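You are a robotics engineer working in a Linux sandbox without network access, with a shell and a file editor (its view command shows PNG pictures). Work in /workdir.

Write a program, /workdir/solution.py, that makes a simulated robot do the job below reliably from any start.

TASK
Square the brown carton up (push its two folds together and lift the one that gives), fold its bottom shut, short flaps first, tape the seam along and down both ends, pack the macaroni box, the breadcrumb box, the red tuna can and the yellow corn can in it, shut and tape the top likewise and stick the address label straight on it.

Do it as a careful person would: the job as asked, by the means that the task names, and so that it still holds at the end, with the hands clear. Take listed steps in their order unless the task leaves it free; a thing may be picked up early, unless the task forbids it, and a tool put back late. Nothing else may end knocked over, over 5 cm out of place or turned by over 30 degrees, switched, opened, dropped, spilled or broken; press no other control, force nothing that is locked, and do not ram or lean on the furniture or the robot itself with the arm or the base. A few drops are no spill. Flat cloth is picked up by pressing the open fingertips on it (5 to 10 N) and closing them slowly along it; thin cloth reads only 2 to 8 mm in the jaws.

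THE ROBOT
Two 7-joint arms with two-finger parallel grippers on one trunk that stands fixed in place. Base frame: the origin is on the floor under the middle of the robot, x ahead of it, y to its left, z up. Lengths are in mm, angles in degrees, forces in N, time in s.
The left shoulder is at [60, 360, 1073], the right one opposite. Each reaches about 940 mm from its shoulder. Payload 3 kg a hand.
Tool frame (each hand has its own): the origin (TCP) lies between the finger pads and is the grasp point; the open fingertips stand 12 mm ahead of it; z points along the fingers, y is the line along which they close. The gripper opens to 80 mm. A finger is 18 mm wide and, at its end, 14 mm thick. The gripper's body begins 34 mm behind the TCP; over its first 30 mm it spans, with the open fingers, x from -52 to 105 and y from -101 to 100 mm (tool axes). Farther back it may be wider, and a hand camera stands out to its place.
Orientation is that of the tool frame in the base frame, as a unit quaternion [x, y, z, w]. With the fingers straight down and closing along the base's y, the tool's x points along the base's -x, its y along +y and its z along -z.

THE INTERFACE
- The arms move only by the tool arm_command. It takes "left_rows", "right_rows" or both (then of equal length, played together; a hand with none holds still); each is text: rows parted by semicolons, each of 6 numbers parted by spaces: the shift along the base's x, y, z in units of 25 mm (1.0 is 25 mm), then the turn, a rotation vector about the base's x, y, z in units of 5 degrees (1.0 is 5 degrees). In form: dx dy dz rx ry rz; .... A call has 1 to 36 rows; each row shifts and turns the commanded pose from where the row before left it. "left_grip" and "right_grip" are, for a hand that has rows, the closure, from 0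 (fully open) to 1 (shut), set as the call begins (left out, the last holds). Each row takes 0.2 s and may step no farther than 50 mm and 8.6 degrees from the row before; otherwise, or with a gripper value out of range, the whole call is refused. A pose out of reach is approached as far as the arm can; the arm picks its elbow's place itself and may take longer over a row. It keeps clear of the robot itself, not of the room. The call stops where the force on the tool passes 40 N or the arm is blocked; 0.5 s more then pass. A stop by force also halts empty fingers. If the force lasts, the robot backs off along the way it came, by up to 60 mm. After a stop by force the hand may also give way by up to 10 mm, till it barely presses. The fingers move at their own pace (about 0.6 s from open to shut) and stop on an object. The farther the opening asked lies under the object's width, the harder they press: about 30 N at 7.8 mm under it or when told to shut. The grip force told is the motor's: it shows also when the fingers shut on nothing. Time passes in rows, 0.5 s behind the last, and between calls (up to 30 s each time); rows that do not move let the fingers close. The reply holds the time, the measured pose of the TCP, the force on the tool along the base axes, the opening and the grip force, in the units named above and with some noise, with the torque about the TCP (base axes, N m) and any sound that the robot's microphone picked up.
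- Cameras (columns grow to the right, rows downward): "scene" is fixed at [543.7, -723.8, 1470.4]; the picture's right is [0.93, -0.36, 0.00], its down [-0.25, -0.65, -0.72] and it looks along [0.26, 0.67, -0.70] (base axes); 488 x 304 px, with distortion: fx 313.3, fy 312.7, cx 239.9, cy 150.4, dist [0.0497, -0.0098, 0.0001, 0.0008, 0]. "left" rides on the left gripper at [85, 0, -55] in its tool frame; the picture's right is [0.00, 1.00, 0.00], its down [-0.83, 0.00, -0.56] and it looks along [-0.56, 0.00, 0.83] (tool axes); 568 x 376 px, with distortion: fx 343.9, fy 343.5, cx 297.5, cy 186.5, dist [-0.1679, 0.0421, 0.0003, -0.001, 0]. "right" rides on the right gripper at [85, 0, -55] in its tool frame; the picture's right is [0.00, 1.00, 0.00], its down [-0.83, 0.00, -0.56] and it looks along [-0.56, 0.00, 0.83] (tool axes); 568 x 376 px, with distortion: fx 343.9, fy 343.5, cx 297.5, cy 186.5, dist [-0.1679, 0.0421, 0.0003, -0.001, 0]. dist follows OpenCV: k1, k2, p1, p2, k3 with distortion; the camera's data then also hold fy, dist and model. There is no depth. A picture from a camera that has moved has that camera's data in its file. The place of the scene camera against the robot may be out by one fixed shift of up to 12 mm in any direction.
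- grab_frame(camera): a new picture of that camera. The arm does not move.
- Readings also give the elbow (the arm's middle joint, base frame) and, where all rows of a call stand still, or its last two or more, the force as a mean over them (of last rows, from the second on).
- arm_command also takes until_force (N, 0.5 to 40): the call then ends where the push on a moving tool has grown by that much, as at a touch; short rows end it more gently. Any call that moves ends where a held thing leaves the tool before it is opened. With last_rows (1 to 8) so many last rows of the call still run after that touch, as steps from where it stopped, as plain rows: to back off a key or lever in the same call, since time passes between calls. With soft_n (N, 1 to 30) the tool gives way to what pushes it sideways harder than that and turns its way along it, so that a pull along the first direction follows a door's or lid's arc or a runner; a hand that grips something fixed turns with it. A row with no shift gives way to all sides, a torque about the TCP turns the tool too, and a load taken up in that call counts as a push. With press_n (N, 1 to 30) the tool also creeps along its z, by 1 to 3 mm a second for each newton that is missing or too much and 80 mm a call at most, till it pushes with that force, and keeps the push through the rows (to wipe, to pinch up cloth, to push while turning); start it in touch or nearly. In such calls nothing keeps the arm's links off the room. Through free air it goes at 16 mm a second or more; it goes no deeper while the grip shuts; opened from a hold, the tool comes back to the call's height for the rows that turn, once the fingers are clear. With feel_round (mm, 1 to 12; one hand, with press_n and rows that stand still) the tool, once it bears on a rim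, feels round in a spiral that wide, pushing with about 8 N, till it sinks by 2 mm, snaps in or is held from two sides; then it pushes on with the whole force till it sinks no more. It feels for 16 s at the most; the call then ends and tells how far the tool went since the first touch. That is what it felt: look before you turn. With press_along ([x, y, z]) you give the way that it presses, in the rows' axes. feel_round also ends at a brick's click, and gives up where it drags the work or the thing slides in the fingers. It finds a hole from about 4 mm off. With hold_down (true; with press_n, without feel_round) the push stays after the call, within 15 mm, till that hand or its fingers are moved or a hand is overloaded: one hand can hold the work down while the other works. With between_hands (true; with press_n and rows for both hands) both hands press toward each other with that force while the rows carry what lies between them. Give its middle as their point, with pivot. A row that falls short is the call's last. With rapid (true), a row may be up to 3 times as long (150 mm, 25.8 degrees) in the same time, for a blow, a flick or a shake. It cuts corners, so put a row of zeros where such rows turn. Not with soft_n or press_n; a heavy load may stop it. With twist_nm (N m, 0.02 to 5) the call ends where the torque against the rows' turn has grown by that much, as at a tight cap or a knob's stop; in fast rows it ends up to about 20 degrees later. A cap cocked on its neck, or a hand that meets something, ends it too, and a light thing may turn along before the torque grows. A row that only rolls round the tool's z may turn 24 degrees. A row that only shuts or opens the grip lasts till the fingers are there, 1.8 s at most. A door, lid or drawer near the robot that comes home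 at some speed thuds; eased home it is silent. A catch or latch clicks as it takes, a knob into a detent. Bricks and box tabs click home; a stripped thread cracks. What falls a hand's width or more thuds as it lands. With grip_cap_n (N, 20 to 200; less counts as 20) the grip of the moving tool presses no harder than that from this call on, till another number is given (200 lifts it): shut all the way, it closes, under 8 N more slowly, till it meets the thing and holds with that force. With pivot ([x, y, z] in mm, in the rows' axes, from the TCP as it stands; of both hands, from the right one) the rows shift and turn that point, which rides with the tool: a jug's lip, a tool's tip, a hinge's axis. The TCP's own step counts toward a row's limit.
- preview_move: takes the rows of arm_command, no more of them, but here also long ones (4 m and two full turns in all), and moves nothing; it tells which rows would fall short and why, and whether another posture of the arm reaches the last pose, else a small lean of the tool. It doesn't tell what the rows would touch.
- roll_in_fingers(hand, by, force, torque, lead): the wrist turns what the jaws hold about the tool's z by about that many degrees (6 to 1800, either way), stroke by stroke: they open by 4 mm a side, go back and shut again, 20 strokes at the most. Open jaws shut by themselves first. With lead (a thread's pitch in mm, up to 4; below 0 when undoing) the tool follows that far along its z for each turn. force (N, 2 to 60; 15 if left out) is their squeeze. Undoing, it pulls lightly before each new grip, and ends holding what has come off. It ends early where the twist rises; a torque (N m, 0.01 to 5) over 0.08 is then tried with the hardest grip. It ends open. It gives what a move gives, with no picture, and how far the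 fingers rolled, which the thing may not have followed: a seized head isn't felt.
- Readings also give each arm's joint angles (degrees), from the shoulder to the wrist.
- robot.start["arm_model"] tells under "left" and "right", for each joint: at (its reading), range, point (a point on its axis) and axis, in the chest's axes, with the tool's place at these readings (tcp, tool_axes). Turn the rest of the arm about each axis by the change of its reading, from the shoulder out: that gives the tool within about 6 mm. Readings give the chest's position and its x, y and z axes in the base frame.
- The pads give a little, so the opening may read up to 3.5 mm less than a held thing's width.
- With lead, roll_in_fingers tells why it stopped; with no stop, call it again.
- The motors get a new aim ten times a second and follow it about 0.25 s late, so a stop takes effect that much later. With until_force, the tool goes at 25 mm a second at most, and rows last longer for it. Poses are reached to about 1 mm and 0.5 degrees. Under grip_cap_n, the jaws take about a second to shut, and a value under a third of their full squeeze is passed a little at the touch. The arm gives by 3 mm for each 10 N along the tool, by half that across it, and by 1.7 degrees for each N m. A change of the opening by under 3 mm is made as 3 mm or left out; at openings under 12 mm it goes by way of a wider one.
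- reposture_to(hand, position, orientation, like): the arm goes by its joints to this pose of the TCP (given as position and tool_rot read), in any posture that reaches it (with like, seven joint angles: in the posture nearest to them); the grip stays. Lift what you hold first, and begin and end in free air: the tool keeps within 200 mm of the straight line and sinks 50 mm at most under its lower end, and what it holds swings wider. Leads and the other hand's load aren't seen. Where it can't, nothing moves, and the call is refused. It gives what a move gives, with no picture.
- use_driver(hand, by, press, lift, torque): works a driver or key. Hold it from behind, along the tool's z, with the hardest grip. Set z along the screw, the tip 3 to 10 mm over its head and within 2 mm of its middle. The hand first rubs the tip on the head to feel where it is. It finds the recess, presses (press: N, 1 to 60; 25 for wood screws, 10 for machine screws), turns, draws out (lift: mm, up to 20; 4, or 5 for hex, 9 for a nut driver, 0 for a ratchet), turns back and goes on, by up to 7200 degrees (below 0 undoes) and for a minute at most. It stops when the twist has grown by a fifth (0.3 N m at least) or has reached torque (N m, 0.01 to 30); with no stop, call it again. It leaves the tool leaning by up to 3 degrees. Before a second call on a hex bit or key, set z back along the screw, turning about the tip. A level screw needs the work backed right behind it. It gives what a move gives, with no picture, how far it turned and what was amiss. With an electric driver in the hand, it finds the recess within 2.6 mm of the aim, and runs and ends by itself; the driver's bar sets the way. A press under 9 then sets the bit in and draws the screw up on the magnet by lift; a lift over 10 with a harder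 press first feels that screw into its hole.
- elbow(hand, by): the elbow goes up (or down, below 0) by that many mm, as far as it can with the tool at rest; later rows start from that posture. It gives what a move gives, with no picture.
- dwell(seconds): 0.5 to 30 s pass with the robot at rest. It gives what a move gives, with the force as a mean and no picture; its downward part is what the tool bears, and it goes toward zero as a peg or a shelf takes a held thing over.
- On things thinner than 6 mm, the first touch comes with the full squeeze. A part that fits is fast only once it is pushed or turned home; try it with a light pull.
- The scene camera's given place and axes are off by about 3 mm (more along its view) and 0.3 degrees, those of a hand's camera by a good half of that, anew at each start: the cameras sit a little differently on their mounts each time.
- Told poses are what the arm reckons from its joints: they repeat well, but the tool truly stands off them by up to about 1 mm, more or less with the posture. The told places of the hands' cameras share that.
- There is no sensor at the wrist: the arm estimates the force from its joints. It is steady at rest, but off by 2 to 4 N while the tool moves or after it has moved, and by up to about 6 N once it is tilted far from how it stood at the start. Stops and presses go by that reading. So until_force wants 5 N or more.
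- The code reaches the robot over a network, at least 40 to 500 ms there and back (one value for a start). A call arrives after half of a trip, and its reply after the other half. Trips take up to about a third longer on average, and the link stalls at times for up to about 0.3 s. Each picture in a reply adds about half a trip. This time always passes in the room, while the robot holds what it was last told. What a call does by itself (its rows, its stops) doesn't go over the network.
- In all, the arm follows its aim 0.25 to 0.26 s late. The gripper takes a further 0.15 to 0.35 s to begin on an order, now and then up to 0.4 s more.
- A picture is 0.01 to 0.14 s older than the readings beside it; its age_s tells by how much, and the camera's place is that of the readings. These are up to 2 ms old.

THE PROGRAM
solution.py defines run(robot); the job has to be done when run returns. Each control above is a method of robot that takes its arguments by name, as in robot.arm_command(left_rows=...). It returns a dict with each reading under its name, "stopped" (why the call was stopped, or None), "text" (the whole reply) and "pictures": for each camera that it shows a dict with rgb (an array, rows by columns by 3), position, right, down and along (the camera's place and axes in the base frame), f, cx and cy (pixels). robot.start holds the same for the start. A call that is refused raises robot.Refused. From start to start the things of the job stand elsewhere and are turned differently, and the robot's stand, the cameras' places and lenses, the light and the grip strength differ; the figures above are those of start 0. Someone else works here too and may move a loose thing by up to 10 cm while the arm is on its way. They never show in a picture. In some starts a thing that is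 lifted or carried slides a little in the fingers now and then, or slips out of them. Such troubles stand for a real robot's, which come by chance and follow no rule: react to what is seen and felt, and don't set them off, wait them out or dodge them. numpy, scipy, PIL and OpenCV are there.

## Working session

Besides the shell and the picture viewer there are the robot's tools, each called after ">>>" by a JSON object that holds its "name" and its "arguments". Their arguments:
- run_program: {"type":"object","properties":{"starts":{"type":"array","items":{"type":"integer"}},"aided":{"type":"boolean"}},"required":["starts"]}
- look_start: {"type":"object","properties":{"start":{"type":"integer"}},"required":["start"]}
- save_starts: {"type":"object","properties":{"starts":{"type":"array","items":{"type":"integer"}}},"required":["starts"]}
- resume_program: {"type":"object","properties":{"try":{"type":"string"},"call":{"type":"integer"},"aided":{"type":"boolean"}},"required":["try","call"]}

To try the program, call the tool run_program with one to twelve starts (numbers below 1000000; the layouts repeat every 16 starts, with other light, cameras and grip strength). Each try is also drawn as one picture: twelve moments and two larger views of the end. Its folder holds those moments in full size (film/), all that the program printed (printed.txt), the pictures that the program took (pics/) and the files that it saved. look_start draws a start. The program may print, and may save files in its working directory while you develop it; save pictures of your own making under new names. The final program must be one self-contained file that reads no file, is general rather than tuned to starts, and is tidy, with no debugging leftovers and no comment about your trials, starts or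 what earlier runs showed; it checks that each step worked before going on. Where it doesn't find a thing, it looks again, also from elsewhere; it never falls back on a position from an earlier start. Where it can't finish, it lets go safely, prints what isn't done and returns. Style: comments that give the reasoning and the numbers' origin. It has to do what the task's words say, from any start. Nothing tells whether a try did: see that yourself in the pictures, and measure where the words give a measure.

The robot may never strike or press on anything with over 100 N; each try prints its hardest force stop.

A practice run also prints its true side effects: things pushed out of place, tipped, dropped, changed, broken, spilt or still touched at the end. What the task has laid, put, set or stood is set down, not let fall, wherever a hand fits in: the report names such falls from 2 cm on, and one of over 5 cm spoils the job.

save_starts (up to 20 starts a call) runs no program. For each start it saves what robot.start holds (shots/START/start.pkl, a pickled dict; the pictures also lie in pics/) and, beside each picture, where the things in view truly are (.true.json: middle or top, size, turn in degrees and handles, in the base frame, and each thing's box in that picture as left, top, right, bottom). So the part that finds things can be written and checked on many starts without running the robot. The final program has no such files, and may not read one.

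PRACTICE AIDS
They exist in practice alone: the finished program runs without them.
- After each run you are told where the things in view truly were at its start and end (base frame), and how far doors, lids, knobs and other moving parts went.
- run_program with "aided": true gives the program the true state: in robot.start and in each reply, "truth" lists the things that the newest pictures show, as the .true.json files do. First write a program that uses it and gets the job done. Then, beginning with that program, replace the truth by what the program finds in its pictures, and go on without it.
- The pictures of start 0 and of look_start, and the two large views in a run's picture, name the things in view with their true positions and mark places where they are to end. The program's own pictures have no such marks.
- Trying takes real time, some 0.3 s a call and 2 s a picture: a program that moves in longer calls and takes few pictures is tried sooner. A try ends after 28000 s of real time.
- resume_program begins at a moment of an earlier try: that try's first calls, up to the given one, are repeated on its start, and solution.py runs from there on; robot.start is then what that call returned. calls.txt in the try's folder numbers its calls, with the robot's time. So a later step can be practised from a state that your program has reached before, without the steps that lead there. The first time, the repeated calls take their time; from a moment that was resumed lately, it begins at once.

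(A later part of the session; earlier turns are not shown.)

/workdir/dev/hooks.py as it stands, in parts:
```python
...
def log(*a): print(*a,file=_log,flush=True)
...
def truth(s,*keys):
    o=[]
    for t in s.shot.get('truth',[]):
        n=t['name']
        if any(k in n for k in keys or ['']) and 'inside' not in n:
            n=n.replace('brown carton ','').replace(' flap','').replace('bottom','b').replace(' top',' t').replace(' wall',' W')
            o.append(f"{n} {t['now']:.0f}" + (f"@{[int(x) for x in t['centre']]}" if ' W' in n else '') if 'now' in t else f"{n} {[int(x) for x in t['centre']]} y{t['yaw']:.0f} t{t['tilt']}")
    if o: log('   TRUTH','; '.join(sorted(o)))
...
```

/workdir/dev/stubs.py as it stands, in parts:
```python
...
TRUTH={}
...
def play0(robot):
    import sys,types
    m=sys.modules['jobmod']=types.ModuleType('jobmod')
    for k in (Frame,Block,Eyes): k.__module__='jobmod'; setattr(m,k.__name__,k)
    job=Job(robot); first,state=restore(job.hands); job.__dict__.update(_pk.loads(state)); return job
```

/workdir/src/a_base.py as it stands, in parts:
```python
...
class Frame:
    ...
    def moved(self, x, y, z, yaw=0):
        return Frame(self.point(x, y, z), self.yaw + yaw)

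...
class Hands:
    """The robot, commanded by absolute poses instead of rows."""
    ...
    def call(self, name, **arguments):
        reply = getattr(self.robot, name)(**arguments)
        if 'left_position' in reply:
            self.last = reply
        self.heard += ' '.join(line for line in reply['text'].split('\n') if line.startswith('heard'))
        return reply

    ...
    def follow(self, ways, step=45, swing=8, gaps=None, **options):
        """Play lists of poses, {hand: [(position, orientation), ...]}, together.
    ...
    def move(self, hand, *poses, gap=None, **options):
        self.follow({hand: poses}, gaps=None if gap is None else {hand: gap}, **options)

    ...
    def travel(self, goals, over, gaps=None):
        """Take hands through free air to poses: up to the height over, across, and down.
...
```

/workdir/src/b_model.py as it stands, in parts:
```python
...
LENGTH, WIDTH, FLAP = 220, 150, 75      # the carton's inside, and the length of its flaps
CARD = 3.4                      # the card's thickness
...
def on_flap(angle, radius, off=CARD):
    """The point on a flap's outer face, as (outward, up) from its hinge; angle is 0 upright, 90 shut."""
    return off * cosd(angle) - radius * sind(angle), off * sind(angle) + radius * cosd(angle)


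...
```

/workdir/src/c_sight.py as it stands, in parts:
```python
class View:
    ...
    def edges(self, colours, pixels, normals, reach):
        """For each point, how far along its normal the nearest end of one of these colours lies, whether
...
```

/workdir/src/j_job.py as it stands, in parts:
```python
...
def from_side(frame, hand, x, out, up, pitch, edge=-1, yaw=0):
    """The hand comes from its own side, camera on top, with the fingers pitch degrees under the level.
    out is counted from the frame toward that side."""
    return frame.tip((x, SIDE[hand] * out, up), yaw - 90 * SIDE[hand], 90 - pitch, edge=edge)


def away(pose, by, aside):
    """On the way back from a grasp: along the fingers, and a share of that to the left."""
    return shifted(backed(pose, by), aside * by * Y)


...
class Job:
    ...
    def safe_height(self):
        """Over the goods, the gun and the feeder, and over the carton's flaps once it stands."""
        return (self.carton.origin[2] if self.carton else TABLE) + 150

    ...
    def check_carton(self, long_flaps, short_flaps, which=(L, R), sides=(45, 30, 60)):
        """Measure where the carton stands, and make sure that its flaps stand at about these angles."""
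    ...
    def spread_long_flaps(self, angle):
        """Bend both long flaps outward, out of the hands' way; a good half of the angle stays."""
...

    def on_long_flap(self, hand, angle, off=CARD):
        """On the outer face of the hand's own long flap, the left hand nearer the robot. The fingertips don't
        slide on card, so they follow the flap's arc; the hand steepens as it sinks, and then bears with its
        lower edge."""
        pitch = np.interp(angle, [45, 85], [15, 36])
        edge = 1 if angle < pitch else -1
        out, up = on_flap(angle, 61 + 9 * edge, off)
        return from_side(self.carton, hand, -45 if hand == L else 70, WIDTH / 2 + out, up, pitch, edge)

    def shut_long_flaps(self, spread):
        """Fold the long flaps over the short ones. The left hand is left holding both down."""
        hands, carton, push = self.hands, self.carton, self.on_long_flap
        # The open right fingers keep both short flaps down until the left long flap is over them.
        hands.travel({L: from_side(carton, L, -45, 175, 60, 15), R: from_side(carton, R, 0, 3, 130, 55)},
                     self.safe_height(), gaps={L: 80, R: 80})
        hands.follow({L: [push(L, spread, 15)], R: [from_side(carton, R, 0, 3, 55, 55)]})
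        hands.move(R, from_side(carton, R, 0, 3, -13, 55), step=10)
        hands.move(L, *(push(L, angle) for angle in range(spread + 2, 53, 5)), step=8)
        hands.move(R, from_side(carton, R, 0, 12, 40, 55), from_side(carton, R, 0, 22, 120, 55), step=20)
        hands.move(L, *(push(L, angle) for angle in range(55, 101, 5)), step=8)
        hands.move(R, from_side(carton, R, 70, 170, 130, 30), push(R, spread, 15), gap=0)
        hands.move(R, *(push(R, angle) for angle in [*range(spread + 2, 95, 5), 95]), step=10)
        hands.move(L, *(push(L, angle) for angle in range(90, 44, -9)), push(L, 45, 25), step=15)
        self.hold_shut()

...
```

```bash
cd /workdir && cat dev/hooks.py dev/stubs.py; grep -n "shut_long\|on_long\|MARK s5\|MARK s6\|SEE\|STEP" runs/063_start102/log.txt | tail -32 | cut -c1-220
```

```text
import pickle as _pk, time as _time
np.set_printoptions(precision=1, suppress=True, linewidth=220)
_log=open('log.txt','w'); _T0=_time.time()
def log(*a): print(*a,file=_log,flush=True)
Hands.n=0; Hands.quiet=False
_call=Hands.call
def _c(s,name,**k):
    r=_call(s,name,**k); s.n+=1
    if name=='grab_frame': log(f'#{s.n} pic {k["camera"]}'); s.shot=r
    elif name!='arm_command' and 'left_position' in r and 'hand' in k: show(s,k['hand'],name)
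    return r
Hands.call=_c
def show(s,h,tag=''):
    l=s.last
    import re
    txt=[x for x in l['text'].split('\n') if not re.match(r'(left|right)_[a-z_ ]+:|chest |t:|stops so far|(left|right) joints allow',x)]
    log(f"#{s.n} t{l['t']:.0f} {h[0]} {tag}",' '.join('%.1f'%v for v in l[h+'_position']),'F',' '.join('%.1f'%v for v in l[h+'_contact_force']),'T',' '.join('%.2f'%v for v in l[h+'_wrist_torque']),'g%.1f'%l[h+'_finger_gap'],'q',' '.join('%d'%x for x in l[h+'_joint angles']),' | '.join(txt).replace('the force on the tool changed by as much as was asked; the commanded pose now lies on the row\'s line, as far along as the tool got','UF')[:400])
_f=Hands.follow
def _fo(s,ways,**k):
    import sys
    f=sys._getframe(1); where=''
    while f and not where:
        if type(f.f_locals.get('self')).__name__=='Job': where='%s:%d'%(f.f_code.co_name[:9],f.f_lineno)
        f=f.f_back
    try: return _f(s,ways,**k)
    finally:
        for h,w in ways.items():
            p,rot=s.pose(h); show(s,h,where+' e%.1f/%.1f'%(np.linalg.norm(p-w[-1][0]),np.linalg.norm(turn_between(rot,w[-1][1]))))
Hands.follow=_fo
def truth(s,*keys):
    o=[]
    for t in s.shot.get('truth',[]):
        n=t['name']
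        if any(k in n for k in keys or ['']) and 'inside' not in n:
            n=n.replace('brown carton ','').replace(' flap','').replace('bottom','b').replace(' top',' t').replace(' wall',' W')
            o.append(f"{n} {t['now']:.0f}" + (f"@{[int(x) for x in t['centre']]}" if ' W' in n else '') if 'now' in t else f"{n} {[int(x) for x in t['centre']]} y{t['yaw']:.0f} t{t['tilt']}")
    if o: log('   TRUTH','; '.join(sorted(o)))
def pic(s,cam,*keys):
    p=s.look(cam); truth(s,*(keys or ['carton'])); return p
def mark(s,name,state=None):
    log('MARK',name,'call',s.n,'real %.0f'%(_time.time()-_T0))
    _pk.dump((s.n,s.aim,state),open('ck_%s.pkl'%name,'wb'))
def restore(s):
    s.n,s.aim,state=_pk.loads(_CK); return state
def tv(s,name):
    for t in s.last.get('truth',[]):
        if t['name']=='brown carton '+name or t['name']==name: return t

# ---- logging of sight against truth
TRUTH={}
def _tr(s):
    TRUTH.clear()
    for t in s.last.get('truth',[]): TRUTH[t['name']]=t
_look=Job.look
def _lk(j,cam):
    v=_look(j,cam)
    for t in j.hands.shot.get('truth',[]): TRUTH[t['name']]=dict(t,n=j.hands.n)
    TRUTH['n']={'n':j.hands.n}
    truth(j.hands,'carton',' box',' can','gun','label')
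    return v
Job.look=_lk
TN={MACARONI:'macaroni box',BREADCRUMBS:'breadcrumb box',TUNA:'red tuna can',CORN:'yellow corn can'}
def _t(n):
    t=TRUTH.get(n); return t if t and t['n']>=TRUTH['n']['n']-1 else None
def t_flat(views,guess=None):
    t=_t('brown carton'); return t and Frame((t['centre'][0],t['centre'][1],TABLE),t['yaw']+90).moved(0,-75,0)
def t_goods(views,name,guess=None):
    t=_t(TN[name]); return t and Frame(vec(*t['centre'])-Z*SIZES[name][2]/2,t['yaw'])
def t_gun(views,guess=None):
    t=_t('red tape gun'); return t and Frame(t['handles'][0],t['yaw'])
def t_label(views,guess=None):
    t=_t('address label'); return t and Frame(t['centre'],t['yaw']+90).moved(-57,0,0)
def t_carton(views,guess,*a):
    t,b=_t('brown carton'),_t('brown carton back wall')
    return t and b and Frame((vec(*t['centre'])+b['centre'])/2*(1,1,0)+guess.origin*Z,t['yaw'])
t_tube=t_carton
_LAST=[None]; _bf=best_fit
def best_fit(*a,**k):
    _LAST[0]=_bf(*a,**k); return _LAST[0]
def _wrap(n):
    o=globals()['see_'+n]
    def w(views,*a):
        tag='SEE %s %s'%(n,a[0][:4] if n=='goods' else '')
        try: f=o(views,*a)
        except NotSeen as e: log(tag,'NOT',e); raise
        t=globals()['t_'+n](views,*a); l=_LAST[0]
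        log(tag,f.origin,'y%.1f'%f.yaw,l.extras if len(l.extras) else '','q%.2f/%.2f/%d'%(l.edged,l.filled,l.points),'ERR %s %.1f'%(f.origin-t.origin,0 if getattr(f,'cylinder',0) else wrapped(f.yaw-t.yaw,180)) if t else '')
        return f
    globals()['see_'+n]=w
for _n in ('flat','goods','gun','label','carton','tube'): _wrap(_n)

def play(robot,until=None):
    import sys,types
    m=sys.modules['jobmod']=types.ModuleType('jobmod')
    for k in (Frame,Block,Eyes): k.__module__='jobmod'; setattr(m,k.__name__,k)
    job=Job(robot); first=0
    if _CK:
        first,state=restore(job.hands); job.__dict__.update(_pk.loads(state))
    for i,(name,step) in enumerate(job.steps()):
        if i<first: continue
        log('STEP',i,name)
        try: step()
        except Exception as e:
            import traceback; log(traceback.format_exc()[-1200:]); print('FAILED',name,e)
            for c in (L,R,'scene'): robot.grab_frame(camera=c)
            break
        mark(job.hands,'s%d'%(i+1),(i+1,_pk.dumps({k:v for k,v in job.__dict__.items() if k!='hands'})))
        if i==until: break
    return job
def play0(robot):
    import sys,types
    m=sys.modules['jobmod']=types.ModuleType('jobmod')
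    for k in (Frame,Block,Eyes): k.__module__='jobmod'; setattr(m,k.__name__,k)
    job=Job(robot); first,state=restore(job.hands); job.__dict__.update(_pk.loads(state)); return job
133:SEE goods maca [ 926.6 -166.1  750. ] y74.8  q1.00/1.00/126 ERR [ 0.6 -1.1  0. ] -0.2
141:SEE goods maca [ 862.3 -148.8  750. ] y75.1  q1.00/1.00/123 ERR [ 0.3 -1.8  0. ] 0.1
146:SEE goods maca [ 862.7 -148.2  750. ] y75.2  q1.00/1.00/143 ERR [ 0.7 -1.2  0. ] 0.2
161:SEE flat  [ 668.1 -194.2  750. ] y2.2  q0.94/1.00/595 ERR [-0.6 -3.2  0. ] 0.2
162:SEE goods maca [ 828.5 -281.1  784. ] y93.4  q1.00/1.00/96 ERR [-0.5 -2.1  0. ] 0.4
163:SEE goods tuna [781.   62.8 750. ] y-34.3  q0.98/1.00/53 ERR [-2.  -1.2  0. ] 0.0
164:SEE goods corn [698.  167.4 750. ] y-71.9  q1.00/1.00/34 ERR [-2.  -1.6  0. ] 0.0
165:SEE gun  [ 669.7 -534.6  779. ] y13.3 [37.9] q0.99/0.99/104 ERR [ 1.7 -1.6  0. ] 0.3
166:SEE label  [829.1  78.5 825. ] y-2.2  q0.98/1.00/65 ERR [-2.  -1.5  0. ] -0.2
168:STEP 1 square the carton up
195:SEE tube  [ 667.3 -128.3  906.8] y3.1 [-2.3] q0.97/0.98/436 ERR [-0.7 -1.8  0. ] -89.9
197:STEP 2 stand it bottom up
211:STEP 3 fold the short bottom flaps
218:SEE carton  [ 648.8 -133.5  927. ] y-89.7 [-1.5  0.4 -0.5 -1.   0.8] q0.94/0.99/365 ERR [-0.2 -2.5  0. ] 0.3
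228:STEP 4 turn its seam toward the robot
236:SEE carton  [ 649.3 -133.2  927. ] y-89.6 [-1.5 -0.  82.9 73.7  0.2] q0.95/0.99/383 ERR [ 0.3 -2.2  0. ] -0.6
250:SEE carton  [ 668.5 -134.   927. ] y0.0 [-1.3  1.  77.4 77.8  2.9] q0.94/0.99/388 ERR [-0. -3.  0.] 0.0
251:MARK s5 call 121 real 308
252:STEP 5 shut the bottom
267:SEE carton  [ 667.8 -137.   927. ] y0.4 [-34.6 -30.6  77.1  77.8   2.5] q0.93/0.98/414 ERR [-0.2 -3.   0. ] 0.4
268:#130 t324 l shut_long:1364 e0.6/0.3 621.1 46.8 999.2 F 1.2 0.1 -2.0 T -0.46 0.18 -0.31 g79.6 q 3 21 12 115 87 65 44 
269:#130 t324 r shut_long:1364 e1.1/0.4 667.5 -138.9 1072.8 F 1.6 0.5 -0.4 T 0.10 -0.07 0.04 g79.6 q -1 14 14 105 36 58 83 
270:#131 t326 l shut_long:1366 e0.3/0.4 621.7 9.5 963.1 F 1.4 0.5 -0.9 T -0.39 0.18 -0.24 g79.6 q 6 27 13 112 90 61 42 
271:#131 t326 r shut_long:1366 e0.6/0.3 667.8 -139.0 996.9 F 0.3 0.7 -0.5 T 0.10 -0.29 0.05 g79.6 q -3 19 17 108 37 50 78 
272:#132 t328 r shut_long:1367 e0.8/0.3 667.9 -139.8 929.7 F 1.4 1.2 3.1 T 0.10 0.05 0.10 g79.9 q -2 25 17 109 39 44 74 
273:#133 t333 l shut_long:1368 e3.7/0.2 622.4 -90.4 978.8 F -1.1 3.6 4.1 T -0.49 0.02 -0.21 g79.6 q 14 31 17 103 91 50 47 
274:#134 t335 r shut_long:1369 e0.2/0.4 667.7 -158.6 1062.1 F 1.3 1.6 0.5 T -0.04 -0.25 -0.26 g79.6 q -4 14 16 105 36 58 81 
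275:#135 t338 l shut_long:1370 e1.3/0.3 621.4 -110.2 935.8 F -1.2 0.6 -0.9 T -0.38 -0.03 -0.05 g79.6 q 24 34 12 99 73 38 64 
276:#136 t340 r shut_long:1371 e14.2/1.1 740.7 -296.0 969.9 F 5.4 -17.7 16.0 T -0.53 0.02 0.60 g0.0 q -23 43 16 86 61 82 52 
277:#137 t344 r shut_long:1372 e81.3/18.5 742.2 -217.0 1001.6 F -0.3 -0.2 6.0 T 0.13 -0.38 0.16 g9.9 q -18 39 18 88 62 77 56 stopped in row 17 (right hand): the force on the tool passed its limit at 44 N (the readings ar
283:    self.shut_long_flaps(-42)
285:  File "solution.py", line 1372, in shut_long_flaps
```

```bash
cd /workdir && cat > dev/k3.py <<'EOF'
def run(robot):
    job=play0(robot); h=job.hands
    job.spread_long_flaps(65)
    job.check_carton(-33, 77)
    def snap():
        h.call('grab_frame',camera='scene'); truth(h,'carton')
    carton, push, hands, spread = job.carton, job.on_long_flap, h, -42
    hands.travel({L: from_side(carton, L, -45, 175, 60, 15), R: from_side(carton, R, 0, 3, 130, 55)}, job.safe_height(), gaps={L: 80, R: 80})
    hands.follow({L: [push(L, spread, 15)], R: [from_side(carton, R, 0, 3, 55, 55)]})
    hands.move(R, from_side(carton, R, 0, 3, -13, 55), step=10); snap()
    angles=list(range(spread + 2, 53, 5))
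    for i in range(0,len(angles),4):
        hands.move(L, *(push(L, angle) for angle in angles[i:i+4]), step=8); log('angle',angles[i:i+4][-1]); snap()
    hands.move(R, from_side(carton, R, 0, 12, 40, 55), step=20); snap()
    hands.move(R, from_side(carton, R, 0, 22, 120, 55), step=20); snap()
    for a in (55,65,80,100):
        hands.move(L, push(L,a), step=8); log('angle',a); snap()
EOF
dev/b k3.py 63_102 s5
```

```text
063_start102 MARK s5 call 121 real 308
```

>>> {"name": "resume_program", "arguments": {"try": "063_start102", "call": 121, "aided": true}}

```text
start 102: the program ran to its end; ended at 349 s after 34 calls; force stops 0; side effects: kit carton back bottom is still touched; picture: runs/064_start102/film.png
truly, at the start (base frame, mm): brown carton middle [661.0, -131.0, 752.0], turned -73.0 degrees; macaroni box middle [926.0, -165.0, 770.0], turned 75.0 degrees; brown carton inside top [618.0, -144.0, 828.0], turned -73.0 degrees; breadcrumb box middle [920.0, -310.0, 767.0], turned 9.0 degrees; red tuna can middle [783.0, 64.0, 769.0], turned -161.0 degrees; yellow corn can middle [700.0, 169.0, 771.0], turned -120.0 degrees; address label middle [888.0, 78.0, 825.0], turned -92.0 degrees; brown carton back bottom flap middle [619.0, -300.0, 761.0], turned to 0.0 degrees (shut 90.0, open 0.0); brown carton left wall middle [651.0, -97.0, 758.0], turned to 2.0 degrees (shut 90.0, open 0.0); brown carton left top flap middle [732.0, -73.0, 758.0], turned to 0.0 degrees (shut 90.0, open 0.0); brown carton left bottom flap middle [570.0, -122.0, 758.0], turned to 0.0 degrees (shut 90.0, open 0.0); brown carton front bottom flap middle [576.0, -156.0, 752.0], turned to 0.0 degrees (shut 90.0, open 0.0); brown carton front top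 flap middle [746.0, -106.0, 752.0], turned to 0.0 degrees (shut 90.0, open 0.0); brown carton back wall middle [704.0, -275.0, 761.0], turned to 178.0 degrees (shut 90.0, open 0.0); label feeder middle [914.0, 77.0, 787.0], turned -92.0 degrees; brown carton back top flap middle [789.0, -249.0, 761.0], turned to 0.0 degrees (shut 90.0, open 0.0)
truly, at the end (base frame, mm): brown carton middle [666.0, -221.0, 876.0], turned 1.0 degrees; macaroni box middle [829.0, -279.0, 804.0], turned 93.0 degrees; brown carton inside top [665.0, -144.0, 921.0], turned 1.0 degrees; breadcrumb box middle [828.0, -277.0, 767.0], turned 90.0 degrees; red tuna can middle [783.0, 64.0, 769.0], turned -161.0 degrees; yellow corn can middle [700.0, 169.0, 771.0], turned -120.0 degrees; address label middle [888.0, 78.0, 825.0], turned -92.0 degrees; brown carton left bottom flap middle [595.0, -146.0, 923.0], turned to 90.0 degrees (shut 90.0, open 0.0); brown carton back bottom flap middle [671.0, -105.0, 927.0], turned to 90.3 degrees (shut 90.0, open 0.0); brown carton back wall middle [671.0, -67.0, 876.0], turned to 92.6 degrees (shut 90.0, open 0.0); brown carton left wall middle [557.0, -145.0, 876.0], turned to 87.4 degrees (shut 90.0, open 0.0); brown carton right bottom flap middle [742.0, -142.0, 923.0], turned to 90.0 degrees (shut 90.0, open 0.0); brown carton front bottom flap middle [666.0, -242.0, 959.0], turned to -34.2 degrees (shut 90.0, open 0.0); brown carton back top flap middle [671.0, -68.0, 788.0], turned to 1.8 degrees (shut 90.0, open 0.0); brown carton left top flap middle [557.0, -145.0, 791.0], turned to 0.0 degrees (shut 90.0, open 0.0); brown carton right wall middle [780.0, -143.0, 876.0], turned to 87.4 degrees (shut 90.0, open 0.0)
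truly, parts that move: brown carton back bottom flap turns from 90 (shut) to 0 (open) degrees: 0 at the start, -62.3 to 90.3 on the way, 90.3 at the end; brown carton left wall turns from 90 (shut) to 0 (open) degrees: 2 at the start, 2 to 135 on the way, 87.4 at the end; brown carton left top flap turns from 90 (shut) to 0 (open) degrees: 0 at the start, 0 to 0 on the way, 0 at the end; brown carton left bottom flap turns from 90 (shut) to 0 (open) degrees: 0 at the start, 0 to 121.2 on the way, 90 at the end; brown carton front bottom flap turns from 90 (shut) to 0 (open) degrees: 0 at the start, -63.4 to 0.1 on the way, -34.2 at the end; brown carton front top flap turns from 90 (shut) to 0 (open) degrees: 0 at the start, 0 to 3.4 on the way, 3.4 at the end; brown carton back wall turns from 90 (shut) to 0 (open) degrees: 178 at the start, 45 to 178 on the way, 92.6 at the end; brown carton back top flap turns from 90 (shut) to 0 (open) degrees: 0 at the start, -1.6 to 1.8 on the way, 1.8 at the end
```

```bash
cd /workdir && sed -n '14,$p' runs/064_start102/log.txt | sed -e 's/ T [-0-9. ]*g/ g/; s/ q [-0-9 ]*//' -e 's/back W[^;]*; //; s/[a-z]* t [-0-9]*;* *//g; s/[a-z]* W [^;]*;* *//g' | grep -v "pic scene" | cut -c1-200
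```

```text
   TRUTH address label [888, 78, 825] y-92 t0; back b -34; breadcrumb box [828, -277, 767] y90 t0; brown carton [666, -211, 876] y0 t90; front b -34; left b 73; macaroni box [829, -279, 804] y93 t0; r
SEE carton  [ 668.3 -136.7  927. ] y0.4 [-35.1 -31.2  77.8  77.    2.5] q0.94/0.98/416 ERR [-0.2 -2.7  0. ] 0.4
#130 t323 l  e1.0/0.6 621.6 46.7 999.4 F 0.8 1.2 -0.2 g79.6
#130 t323 r  e1.0/0.2 667.4 -138.9 1071.5 F 0.7 1.5 -0.3 g79.6
#131 t324 l  e0.7/0.2 621.7 10.0 963.1 F 0.9 0.5 -0.5 g79.6
#131 t324 r  e1.1/0.3 668.3 -138.6 997.9 F 0.7 1.3 1.3 g79.6
#132 t326 r  e1.4/0.3 668.8 -139.3 930.3 F -0.3 -0.7 4.5 g79.9
   TRUTH back b -34; brown carton [666, -211, 876] y0 t90; front b -34; left b 99; right b 100
#134 t328 l  e0.8/0.4 622.2 -15.0 982.8 F 0.8 0.8 -1.8 g79.6
angle -25
   TRUTH back b -23; brown carton [666, -211, 876] y0 t90; front b -34; left b 99; right b 100
#136 t331 l  e1.8/0.4 622.2 -37.2 989.7 F 0.1 2.0 -2.3 g79.6
angle -5
   TRUTH back b -6; brown carton [666, -212, 876] y0 t89; front b -34; left b 100; right b 100
#138 t333 l  e1.2/0.4 622.1 -61.9 989.7 F -0.4 3.7 -1.5 g79.6
angle 15
   TRUTH back b 14; brown carton [666, -213, 876] y0 t89; front b -34; left b 101; right b 101
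#140 t335 l  e1.2/0.3 622.5 -78.7 983.9 F 0.0 2.4 0.2 g79.6
angle 35
   TRUTH back b 26; brown carton [666, -221, 876] y1 t90; front b -34; left b 100; right b 100
#142 t337 l  e3.4/0.1 622.5 -89.5 978.3 F -0.5 4.7 4.1 g79.6
angle 50
   TRUTH back b 39; brown carton [666, -221, 876] y1 t90; front b -34; left b 100; right b 100
#144 t339 r  e0.7/0.3 667.8 -148.6 982.3 F 1.2 1.8 -0.3 g79.6
   TRUTH back b 38; brown carton [666, -224, 876] y1 t90; front b -34; left b 82; right b 88
#146 t341 r  e0.4/0.2 668.6 -158.5 1061.9 F 0.4 2.0 -0.2 g79.6
   TRUTH back b 38; brown carton [666, -224, 876] y1 t90; front b -34; left b 82; right b 88
#148 t343 l  e4.5/0.3 622.7 -93.9 976.7 F 0.2 3.0 6.4 g79.6
angle 55
   TRUTH back b 40; brown carton [666, -225, 876] y1 t90; front b -34; left b 83; right b 88
#150 t344 l  e5.1/0.2 623.0 -100.5 970.4 F -0.7 1.6 7.0 g79.6
angle 65
   TRUTH back b 51; brown carton [666, -225, 876] y1 t90; front b -34; left b 85; right b 89
#152 t346 l  e4.3/0.1 622.8 -107.8 957.8 F 1.7 0.5 4.6 g79.6
angle 80
   TRUTH back b 70; brown carton [666, -223, 876] y1 t90; front b -34; left b 88; right b 89
#154 t348 l  e6.2/0.3 622.5 -109.5 941.8 F 0.4 -0.4 9.1 g79.6
angle 100
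   TRUTH back b 90; brown carton [666, -221, 876] y1 t90; front b -34; left b 90; right b 90
```

```bash
cd /workdir && python3 - <<'EOF'
import re
p='src/j_job.py'; s=open(p).read()
old=s[s.index('    def on_long_flap(self'):s.index('    def shut_long_flaps')]
new='''    def on_long_flap(self, hand, angle, off=CARD):
        """On the outer face of the hand's own long flap, the left hand nearer the robot. The hand steepens as
        it sinks, and then bears with its lower edge. Where the crease resists most, the fingertips rub toward
        the hinge: that presses the light carton onto the table instead of pushing it away."""
        pitch = np.interp(angle, [45, 85], [15, 36])
        edge = 1 if angle < pitch else -1
        out, up = on_flap(angle, np.interp(angle, [-30, -10, 55], [61, 74, 61]) + 9 * edge, off)
        return from_side(self.carton, hand, -45 if hand == L else 70, WIDTH / 2 + out, up, pitch, edge)

'''
s=s.replace(old,new); open(p,'w').write(s)
EOF
cat > dev/k3.py <<'EOF'
DY=-2
def run(robot):
    job=play0(robot); h=job.hands
    job.spread_long_flaps(65)
    job.check_carton(-33, 77)
    job.carton=job.carton.moved(0,DY,0)
    def snap():
        h.call('grab_frame',camera='scene'); truth(h,'carton')
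    carton, push, hands, spread = job.carton, job.on_long_flap, h, -42
    hands.travel({L: from_side(carton, L, -45, 175, 60, 15), R: from_side(carton, R, 0, 3, 130, 55)}, job.safe_height(), gaps={L: 80, R: 80})
    hands.follow({L: [push(L, spread, 15)], R: [from_side(carton, R, 0, 3, 55, 55)]})
    hands.move(R, from_side(carton, R, 0, 3, -13, 55), step=10); snap()
    angles=list(range(spread + 2, 53, 5))
    for i in (0,10):
        hands.move(L, *(push(L, angle) for angle in angles[i:i+10]), step=8); log('angle',angles[i:i+10][-1]); snap()
    hands.move(R, from_side(carton, R, 0, 12, 40, 55), from_side(carton, R, 0, 22, 120, 55), step=20); snap()
    hands.move(L, *(push(L, angle) for angle in range(55, 101, 5)), step=8); snap()
EOF
cat > dev/t <<'EOF'
#!/bin/bash
# t RUNDIR [from line]: terse log
d=$(ls -d /workdir/runs/$1* | head -1)
sed -n "${2:-1},\$p" $d/log.txt | sed -e 's/ T [-0-9. ]*g/ g/; s/ q [-0-9 ]*//' -e 's/[a-z]* t [-0-9]*;* *//g; s/[a-z]* W [^;]*;* *//g' -e '/TRUTH/s/\(address label\|breadcrumb box\|macaroni box\|red tuna can\|yellow corn can\|red tape gun\|label feeder\) [^;]*;* *//g' | grep -v " pic " | cut -c1-${W:-150}
EOF
chmod +x dev/t; dev/b k3.py 63_102 s5
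```

```text
063_start102 MARK s5 call 121 real 308
```

>>> {"name": "resume_program", "arguments": {"try": "063_start102", "call": 121, "aided": true}}

```text
start 102: the program ran to its end; ended at 340 s after 20 calls; force stops 0; side effects: kit carton back bottom is still touched; picture: runs/065_start102/film.png
truly, at the start (base frame, mm): brown carton middle [661.0, -131.0, 752.0], turned -73.0 degrees; macaroni box middle [926.0, -165.0, 770.0], turned 75.0 degrees; brown carton inside top [618.0, -144.0, 828.0], turned -73.0 degrees; breadcrumb box middle [920.0, -310.0, 767.0], turned 9.0 degrees; red tuna can middle [783.0, 64.0, 769.0], turned -161.0 degrees; yellow corn can middle [700.0, 169.0, 771.0], turned -120.0 degrees; address label middle [888.0, 78.0, 825.0], turned -92.0 degrees; brown carton back bottom flap middle [619.0, -300.0, 761.0], turned to 0.0 degrees (shut 90.0, open 0.0); brown carton left wall middle [651.0, -97.0, 758.0], turned to 2.0 degrees (shut 90.0, open 0.0); brown carton left top flap middle [732.0, -73.0, 758.0], turned to 0.0 degrees (shut 90.0, open 0.0); brown carton left bottom flap middle [570.0, -122.0, 758.0], turned to 0.0 degrees (shut 90.0, open 0.0); brown carton front bottom flap middle [576.0, -156.0, 752.0], turned to 0.0 degrees (shut 90.0, open 0.0); brown carton front top flap middle [746.0, -106.0, 752.0], turned to 0.0 degrees (shut 90.0, open 0.0); brown carton back wall middle [704.0, -275.0, 761.0], turned to 178.0 degrees (shut 90.0, open 0.0); label feeder middle [914.0, 77.0, 787.0], turned -92.0 degrees; brown carton back top flap middle [789.0, -249.0, 761.0], turned to 0.0 degrees (shut 90.0, open 0.0)
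truly, at the end (base frame, mm): brown carton middle [666.0, -219.0, 876.0], turned 1.0 degrees; macaroni box middle [829.0, -279.0, 804.0], turned 93.0 degrees; brown carton inside top [665.0, -143.0, 921.0], turned 1.0 degrees; breadcrumb box middle [828.0, -277.0, 767.0], turned 90.0 degrees; red tuna can middle [783.0, 64.0, 769.0], turned -161.0 degrees; yellow corn can middle [700.0, 169.0, 771.0], turned -120.0 degrees; address label middle [888.0, 78.0, 825.0], turned -92.0 degrees; brown carton left bottom flap middle [595.0, -145.0, 923.0], turned to 90.0 degrees (shut 90.0, open 0.0); brown carton back bottom flap middle [671.0, -104.0, 927.0], turned to 90.3 degrees (shut 90.0, open 0.0); brown carton back wall middle [671.0, -66.0, 876.0], turned to 92.5 degrees (shut 90.0, open 0.0); brown carton left wall middle [556.0, -143.0, 876.0], turned to 87.5 degrees (shut 90.0, open 0.0); brown carton right bottom flap middle [742.0, -140.0, 923.0], turned to 90.0 degrees (shut 90.0, open 0.0); brown carton front bottom flap middle [666.0, -241.0, 959.0], turned to -34.0 degrees (shut 90.0, open 0.0); brown carton left top flap middle [556.0, -143.0, 791.0], turned to 0.0 degrees (shut 90.0, open 0.0); brown carton back top flap middle [671.0, -67.0, 788.0], turned to 1.6 degrees (shut 90.0, open 0.0); brown carton right wall middle [780.0, -141.0, 876.0], turned to 87.5 degrees (shut 90.0, open 0.0)
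truly, parts that move: brown carton back bottom flap turns from 90 (shut) to 0 (open) degrees: 0 at the start, -61.7 to 90.3 on the way, 90.3 at the end; brown carton left wall turns from 90 (shut) to 0 (open) degrees: 2 at the start, 2 to 87.7 on the way, 87.5 at the end; brown carton left top flap turns from 90 (shut) to 0 (open) degrees: 0 at the start, 0 to 0 on the way, 0 at the end; brown carton left bottom flap turns from 90 (shut) to 0 (open) degrees: 0 at the start, 0 to 103.6 on the way, 90 at the end; brown carton front bottom flap turns from 90 (shut) to 0 (open) degrees: 0 at the start, -62.9 to 0 on the way, -34 at the end; brown carton front top flap turns from 90 (shut) to 0 (open) degrees: 0 at the start, 0 to 3.7 on the way, 3.7 at the end; brown carton back wall turns from 90 (shut) to 0 (open) degrees: 178 at the start, 92.3 to 178 on the way, 92.5 at the end; brown carton back top flap turns from 90 (shut) to 0 (open) degrees: 0 at the start, -0.3 to 1.6 on the way, 1.6 at the end
```

```bash
cd /workdir && dev/t 065 15
```

```text
SEE carton  [ 668.1 -137.2  927. ] y0.2 [-34.2 -30.7  78.1  77.8   2.4] q0.94/0.98/416 ERR [ 0.1 -3.2  0. ] 0.2
#130 t323 l  e2.0/0.4 623.6 44.1 1000.3 F 1.2 1.3 -0.2 g79.6
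#130 t323 r  e1.2/0.5 667.3 -141.2 1072.7 F 0.8 1.3 -0.1 g79.6
#131 t324 l  e1.5/0.2 621.8 8.4 962.4 F 0.9 0.7 -0.2 g79.6
#131 t324 r  e0.9/0.1 668.2 -141.0 996.5 F 0.9 1.5 0.6 g79.6
#132 t326 r  e0.7/0.2 668.7 -141.8 929.4 F -0.4 -0.6 4.3 g79.9
   TRUTH back b -33; brown carton [665, -211, 876] y0 t90; front b -34; left b 100; right b 100
#134 t330 l  e1.6/0.3 622.4 -52.9 1000.3 F -0.1 2.1 -1.9 g79.6
angle 5
   TRUTH back b 4; brown carton [665, -211, 876] y0 t88; front b -34; left b 104; right b 103
#136 t333 l  e2.5/0.4 623.5 -93.2 978.2 F 0.3 3.2 5.6 g79.6
angle 50
   TRUTH back b 43; brown carton [666, -221, 876] y1 t90; front b -34; left b 100; right b 100
#138 t336 r  e0.8/0.3 667.8 -161.0 1061.4 F 1.6 1.2 0.5 g79.6
   TRUTH back b 42; brown carton [666, -222, 876] y1 t90; front b -34; left b 84; right b 88
#140 t339 l  e6.2/0.5 622.9 -111.6 941.8 F 0.6 -1.2 10.9 g79.6
   TRUTH back b 90; brown carton [666, -219, 876] y1 t90; front b -34; left b 90; right b 90
```

```bash
cd /workdir && python3 - <<'EOF'
p='src/j_job.py'; s=open(p).read()
s=s.replace("pitch = np.interp(angle, [45, 85], [15, 36])","pitch = np.interp(angle, [60, 85], [15, 36])")
old=s[s.index("        # The open right fingers keep both short"):s.index("        hands.move(R, from_side(carton, R, 70, 170, 130, 30)")]
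new='''        # The open right fingers keep both short flaps down until the left long flap is well over them; under
        # 40 degrees it would jam on their edges.
        hands.travel({L: from_side(carton, L, -45, 175, 60, 15), R: from_side(carton, R, 0, 3, 130, 55)},
                     self.safe_height(), gaps={L: 80, R: 80})
        hands.follow({L: [push(L, spread, 15)], R: [from_side(carton, R, 0, 3, 55, 55)]})
        hands.move(R, from_side(carton, R, 0, 3, -13, 55), step=10)
        hands.move(L, *(push(L, angle) for angle in range(spread + 2, 61, 5)), step=8)
        hands.move(R, from_side(carton, R, 0, 22, 27, 55), from_side(carton, R, 0, 28, 120, 55), step=20)
        hands.move(L, *(push(L, angle) for angle in range(64, 101, 4)), step=8)
'''
s=s.replace(old,new); open(p,'w').write(s)
EOF
cat > dev/k3.py <<'EOF'
DY=-3
def run(robot):
    job=play0(robot); h=job.hands
    job.spread_long_flaps(65)
    job.check_carton(-33, 77)
    job.carton=job.carton.moved(0,DY,0)
    mv=Hands.move
    def move(s,*a,**k):
        mv(s,*a,**k); h.call('grab_frame',camera='scene'); truth(h,'carton')
    Hands.move=move
    job.shut_long_flaps(-42)
EOF
dev/b k3.py 63_102 s5
```

```text
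063_start102 MARK s5 call 121 real 308
```

>>> {"name": "resume_program", "arguments": {"try": "063_start102", "call": 121, "aided": true}}

```text
start 102: the program ran to its end; ended at 362 s after 30 calls; force stops 0; side effects: kit carton back bottom is still touched; kit carton front bottom is still touched; picture: runs/066_start102/film.png
truly, at the start (base frame, mm): brown carton middle [661.0, -131.0, 752.0], turned -73.0 degrees; macaroni box middle [926.0, -165.0, 770.0], turned 75.0 degrees; brown carton inside top [618.0, -144.0, 828.0], turned -73.0 degrees; breadcrumb box middle [920.0, -310.0, 767.0], turned 9.0 degrees; red tuna can middle [783.0, 64.0, 769.0], turned -161.0 degrees; yellow corn can middle [700.0, 169.0, 771.0], turned -120.0 degrees; address label middle [888.0, 78.0, 825.0], turned -92.0 degrees; brown carton back bottom flap middle [619.0, -300.0, 761.0], turned to 0.0 degrees (shut 90.0, open 0.0); brown carton left wall middle [651.0, -97.0, 758.0], turned to 2.0 degrees (shut 90.0, open 0.0); brown carton left top flap middle [732.0, -73.0, 758.0], turned to 0.0 degrees (shut 90.0, open 0.0); brown carton left bottom flap middle [570.0, -122.0, 758.0], turned to 0.0 degrees (shut 90.0, open 0.0); brown carton front bottom flap middle [576.0, -156.0, 752.0], turned to 0.0 degrees (shut 90.0, open 0.0); brown carton front top flap middle [746.0, -106.0, 752.0], turned to 0.0 degrees (shut 90.0, open 0.0); brown carton back wall middle [704.0, -275.0, 761.0], turned to 178.0 degrees (shut 90.0, open 0.0); label feeder middle [914.0, 77.0, 787.0], turned -92.0 degrees; brown carton back top flap middle [789.0, -249.0, 761.0], turned to 0.0 degrees (shut 90.0, open 0.0)
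truly, at the end (base frame, mm): brown carton middle [667.0, -222.0, 876.0], turned 0.0 degrees; macaroni box middle [829.0, -279.0, 804.0], turned 93.0 degrees; brown carton inside top [666.0, -146.0, 921.0], turned 0.0 degrees; breadcrumb box middle [828.0, -277.0, 767.0], turned 90.0 degrees; red tuna can middle [783.0, 64.0, 769.0], turned -161.0 degrees; yellow corn can middle [700.0, 169.0, 771.0], turned -120.0 degrees; address label middle [888.0, 78.0, 825.0], turned -92.0 degrees; brown carton left bottom flap middle [595.0, -147.0, 923.0], turned to 90.0 degrees (shut 90.0, open 0.0); brown carton left wall middle [557.0, -146.0, 876.0], turned to 88.1 degrees (shut 90.0, open 0.0); brown carton back bottom flap middle [671.0, -107.0, 927.0], turned to 90.3 degrees (shut 90.0, open 0.0); brown carton front bottom flap middle [667.0, -184.0, 927.0], turned to 90.3 degrees (shut 90.0, open 0.0); brown carton back wall middle [670.0, -69.0, 876.0], turned to 91.9 degrees (shut 90.0, open 0.0); brown carton right bottom flap middle [742.0, -144.0, 923.0], turned to 90.0 degrees (shut 90.0, open 0.0); brown carton left top flap middle [557.0, -146.0, 791.0], turned to 0.0 degrees (shut 90.0, open 0.0); brown carton back top flap middle [671.0, -70.0, 788.0], turned to 2.2 degrees (shut 90.0, open 0.0); brown carton front top flap middle [667.0, -222.0, 788.0], turned to 1.0 degrees (shut 90.0, open 0.0)
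truly, parts that move: brown carton back bottom flap turns from 90 (shut) to 0 (open) degrees: 0 at the start, -62.2 to 90.3 on the way, 90.3 at the end; brown carton left wall turns from 90 (shut) to 0 (open) degrees: 2 at the start, 2 to 88.2 on the way, 88.1 at the end; brown carton left top flap turns from 90 (shut) to 0 (open) degrees: 0 at the start, 0 to 0 on the way, 0 at the end; brown carton left bottom flap turns from 90 (shut) to 0 (open) degrees: 0 at the start, 0 to 99.9 on the way, 90 at the end; brown carton front bottom flap turns from 90 (shut) to 0 (open) degrees: 0 at the start, -63.1 to 90.3 on the way, 90.3 at the end; brown carton front top flap turns from 90 (shut) to 0 (open) degrees: 0 at the start, 0 to 4.3 on the way, 1 at the end; brown carton back wall turns from 90 (shut) to 0 (open) degrees: 178 at the start, 91.8 to 178 on the way, 91.9 at the end; brown carton back top flap turns from 90 (shut) to 0 (open) degrees: 0 at the start, -0.4 to 2.4 on the way, 2.2 at the end
```

```bash
cd /workdir && dev/t 066 20; sed -i 's/^DY=.*/DY=8/' dev/k3.py; dev/b k3.py 63_102 s5
```

```text
#132 t326 r shut_long:1368 e1.4/0.3 668.6 -142.6 929.8 F -0.6 -0.8 3.8 g79.6
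   TRUTH back b -34; brown carton [665, -211, 876] y0 t90; front b -34; left b 100; right b 100
#134 t332 l shut_long:1369 e3.7/0.5 622.4 -98.8 971.4 F -0.3 3.1 6.2 g79.6
   TRUTH back b 50; brown carton [667, -224, 876] y1 t90; front b -34; left b 100; right b 99
#136 t335 r shut_long:1370 e0.7/0.1 668.3 -167.5 1062.0 F 0.6 1.8 -0.4 g79.6
   TRUTH back b 50; brown carton [666, -227, 876] y0 t90; front b -34; left b 86; right b 88
#138 t338 l shut_long:1371 e5.9/0.1 621.7 -112.5 941.5 F 0.7 -0.7 11.2 g79.6
   TRUTH back b 90; brown carton [666, -224, 876] y0 t90; front b -34; left b 90; right b 90
#140 t341 r shut_long:1372 e0.4/0.1 738.5 -285.8 963.3 F -0.1 1.8 -0.2 g0.0
   TRUTH back b 90; brown carton [666, -223, 876] y0 t90; front b -34; left b 90; right b 90
#142 t348 r shut_long:1373 e2.6/0.2 738.9 -166.5 942.5 F 1.4 0.3 6.6 g0.0
   TRUTH back b 90; brown carton [667, -222, 876] y0 t90; front b 90; left b 90; right b 90; 
#144 t351 l shut_long:1374 e1.4/0.6 621.2 -75.5 993.9 F 0.0 -1.3 -2.4 g79.6
   TRUTH back b 53; brown carton [667, -222, 876] y0 t90; front b 90; left b 90; right b 90; 
#146 t354 l hold_shut:1393 e1.8/0.6 594.5 -117.4 1012.2 F 0.1 1.5 0.7 g61.5
   TRUTH back b 53; brown carton [667, -222, 876] y0 t90; front b 90; left b 90; right b 90; 
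#148 t358 l hold_shut:1394 e8.7/0.3 594.4 -137.3 941.7 F 0.3 1.4 14.7 g61.5
   TRUTH back b 90; brown carton [667, -222, 876] y0 t90; front b 90; left b 90; right b 90; 
#150 t361 r hold_shut:1395 e0.9/0.4 739.0 -265.1 1021.3 F 0.3 1.1 0.9 g0.0
   TRUTH back b 90; brown carton [667, -222, 876] y0 t90; front b 90; left b 90; right b 90
063_start102 MARK s5 call 121 real 308
```

>>> {"name": "resume_program", "arguments": {"try": "063_start102", "call": 121, "aided": true}}

```text
start 102: the program ran to its end; ended at 363 s after 30 calls; force stops 0; side effects: kit carton back bottom is still touched; kit carton front bottom is still touched; picture: runs/067_start102/film.png
truly, at the start (base frame, mm): brown carton middle [661.0, -131.0, 752.0], turned -73.0 degrees; macaroni box middle [926.0, -165.0, 770.0], turned 75.0 degrees; brown carton inside top [618.0, -144.0, 828.0], turned -73.0 degrees; breadcrumb box middle [920.0, -310.0, 767.0], turned 9.0 degrees; red tuna can middle [783.0, 64.0, 769.0], turned -161.0 degrees; yellow corn can middle [700.0, 169.0, 771.0], turned -120.0 degrees; address label middle [888.0, 78.0, 825.0], turned -92.0 degrees; brown carton back bottom flap middle [619.0, -300.0, 761.0], turned to 0.0 degrees (shut 90.0, open 0.0); brown carton left wall middle [651.0, -97.0, 758.0], turned to 2.0 degrees (shut 90.0, open 0.0); brown carton left top flap middle [732.0, -73.0, 758.0], turned to 0.0 degrees (shut 90.0, open 0.0); brown carton left bottom flap middle [570.0, -122.0, 758.0], turned to 0.0 degrees (shut 90.0, open 0.0); brown carton front bottom flap middle [576.0, -156.0, 752.0], turned to 0.0 degrees (shut 90.0, open 0.0); brown carton front top flap middle [746.0, -106.0, 752.0], turned to 0.0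 degrees (shut 90.0, open 0.0); brown carton back wall middle [704.0, -275.0, 761.0], turned to 178.0 degrees (shut 90.0, open 0.0); label feeder middle [914.0, 77.0, 787.0], turned -92.0 degrees; brown carton back top flap middle [789.0, -249.0, 761.0], turned to 0.0 degrees (shut 90.0, open 0.0)
truly, at the end (base frame, mm): brown carton middle [664.0, -212.0, 876.0], turned 0.0 degrees; macaroni box middle [829.0, -279.0, 804.0], turned 93.0 degrees; brown carton inside top [664.0, -135.0, 921.0], turned 0.0 degrees; breadcrumb box middle [828.0, -277.0, 767.0], turned 90.0 degrees; red tuna can middle [783.0, 64.0, 769.0], turned -161.0 degrees; yellow corn can middle [700.0, 169.0, 771.0], turned -120.0 degrees; address label middle [888.0, 78.0, 825.0], turned -92.0 degrees; brown carton left bottom flap middle [593.0, -136.0, 923.0], turned to 90.0 degrees (shut 90.0, open 0.0); brown carton left wall middle [555.0, -135.0, 876.0], turned to 87.4 degrees (shut 90.0, open 0.0); brown carton back bottom flap middle [670.0, -96.0, 927.0], turned to 90.3 degrees (shut 90.0, open 0.0); brown carton front bottom flap middle [664.0, -173.0, 927.0], turned to 90.3 degrees (shut 90.0, open 0.0); brown carton back wall middle [670.0, -58.0, 876.0], turned to 92.6 degrees (shut 90.0, open 0.0); brown carton right bottom flap middle [741.0, -133.0, 923.0], turned to 90.0 degrees (shut 90.0, open 0.0); brown carton left top flap middle [555.0, -135.0, 791.0], turned to 0.0 degrees (shut 90.0, open 0.0); brown carton back top flap middle [670.0, -58.0, 788.0], turned to -0.2 degrees (shut 90.0, open 0.0); brown carton front top flap middle [664.0, -211.0, 788.0], turned to 1.1 degrees (shut 90.0, open 0.0)
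truly, parts that move: brown carton back bottom flap turns from 90 (shut) to 0 (open) degrees: 0 at the start, -61.7 to 90.3 on the way, 90.3 at the end; brown carton left wall turns from 90 (shut) to 0 (open) degrees: 2 at the start, 2 to 87.7 on the way, 87.4 at the end; brown carton left top flap turns from 90 (shut) to 0 (open) degrees: 0 at the start, 0 to 0 on the way, 0 at the end; brown carton left bottom flap turns from 90 (shut) to 0 (open) degrees: 0 at the start, 0 to 99.5 on the way, 90 at the end; brown carton front bottom flap turns from 90 (shut) to 0 (open) degrees: 0 at the start, -63.4 to 90.3 on the way, 90.3 at the end; brown carton front top flap turns from 90 (shut) to 0 (open) degrees: 0 at the start, 0 to 1.1 on the way, 1.1 at the end; brown carton back wall turns from 90 (shut) to 0 (open) degrees: 178 at the start, 92.3 to 178 on the way, 92.6 at the end; brown carton back top flap turns from 90 (shut) to 0 (open) degrees: 0 at the start, -0.4 to 0.6 on the way, -0.2 at the end
```

```bash
cd /workdir && dev/t 067 20
```

```text
#132 t327 r shut_long:1368 e1.6/0.4 667.8 -130.6 930.5 F 0.1 1.0 2.6 g79.9
   TRUTH back b -33; brown carton [664, -210, 876] y0 t90; front b -34; left b 99; right b 99
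#134 t333 l shut_long:1369 e2.8/0.4 622.2 -87.3 970.5 F 0.5 -0.5 6.5 g79.6
   TRUTH back b 52; brown carton [664, -211, 876] y0 t90; front b -34; left b 100; right b 99
#136 t336 r shut_long:1370 e0.7/0.3 667.9 -155.4 1061.8 F 2.1 1.6 -0.9 g79.6
   TRUTH back b 52; brown carton [664, -212, 876] y0 t90; front b -34; left b 85; right b 89
#138 t339 l shut_long:1371 e5.9/0.4 622.0 -101.5 941.5 F -1.2 0.6 12.4 g79.6
   TRUTH back b 90; brown carton [664, -211, 876] y0 t90; front b -34; left b 90; right b 90
#140 t342 r shut_long:1372 e0.6/0.4 737.7 -275.3 962.8 F 0.5 0.8 0.4 g0.0
   TRUTH back b 90; brown carton [664, -211, 876] y0 t90; front b -34; left b 90; right b 90
#142 t350 r shut_long:1373 e2.4/0.4 738.1 -155.8 942.5 F 1.0 -0.5 5.6 g0.0
   TRUTH back b 90; brown carton [664, -210, 876] y0 t90; front b 90; left b 90; right b 90; 
#144 t352 l shut_long:1374 e1.5/0.3 622.1 -64.0 993.3 F -0.1 -1.5 -1.5 g79.6
   TRUTH back b 53; brown carton [664, -210, 876] y0 t90; front b 90; left b 90; right b 90; 
#146 t355 l hold_shut:1393 e2.7/0.5 594.8 -105.5 1011.0 F 0.6 3.5 -0.7 g61.5
   TRUTH back b 53; brown carton [664, -210, 876] y0 t90; front b 90; left b 90; right b 90; 
#148 t359 l hold_shut:1394 e8.7/0.5 595.1 -125.9 941.7 F 0.5 3.1 17.5 g61.5
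   TRUTH back b 90; brown carton [664, -211, 876] y0 t90; front b 90; left b 90; right b 90; 
#150 t362 r hold_shut:1395 e0.8/0.4 736.9 -253.9 1020.5 F 1.4 2.2 1.1 g0.0
   TRUTH back b 90; brown carton [664, -212, 876] y0 t90; front b 90; left b 90; right b 90
```

```bash
cd /workdir && sed -i 's/\[-30, -10, 55\], \[61, 74, 61\]/[-30, -10, 50], [61, 74, 56]/' src/j_job.py && sed -i 's/^DY=.*/DY=-3/' dev/k3.py; dev/b k3.py 63_102 s5
```

```text
063_start102 MARK s5 call 121 real 308
```

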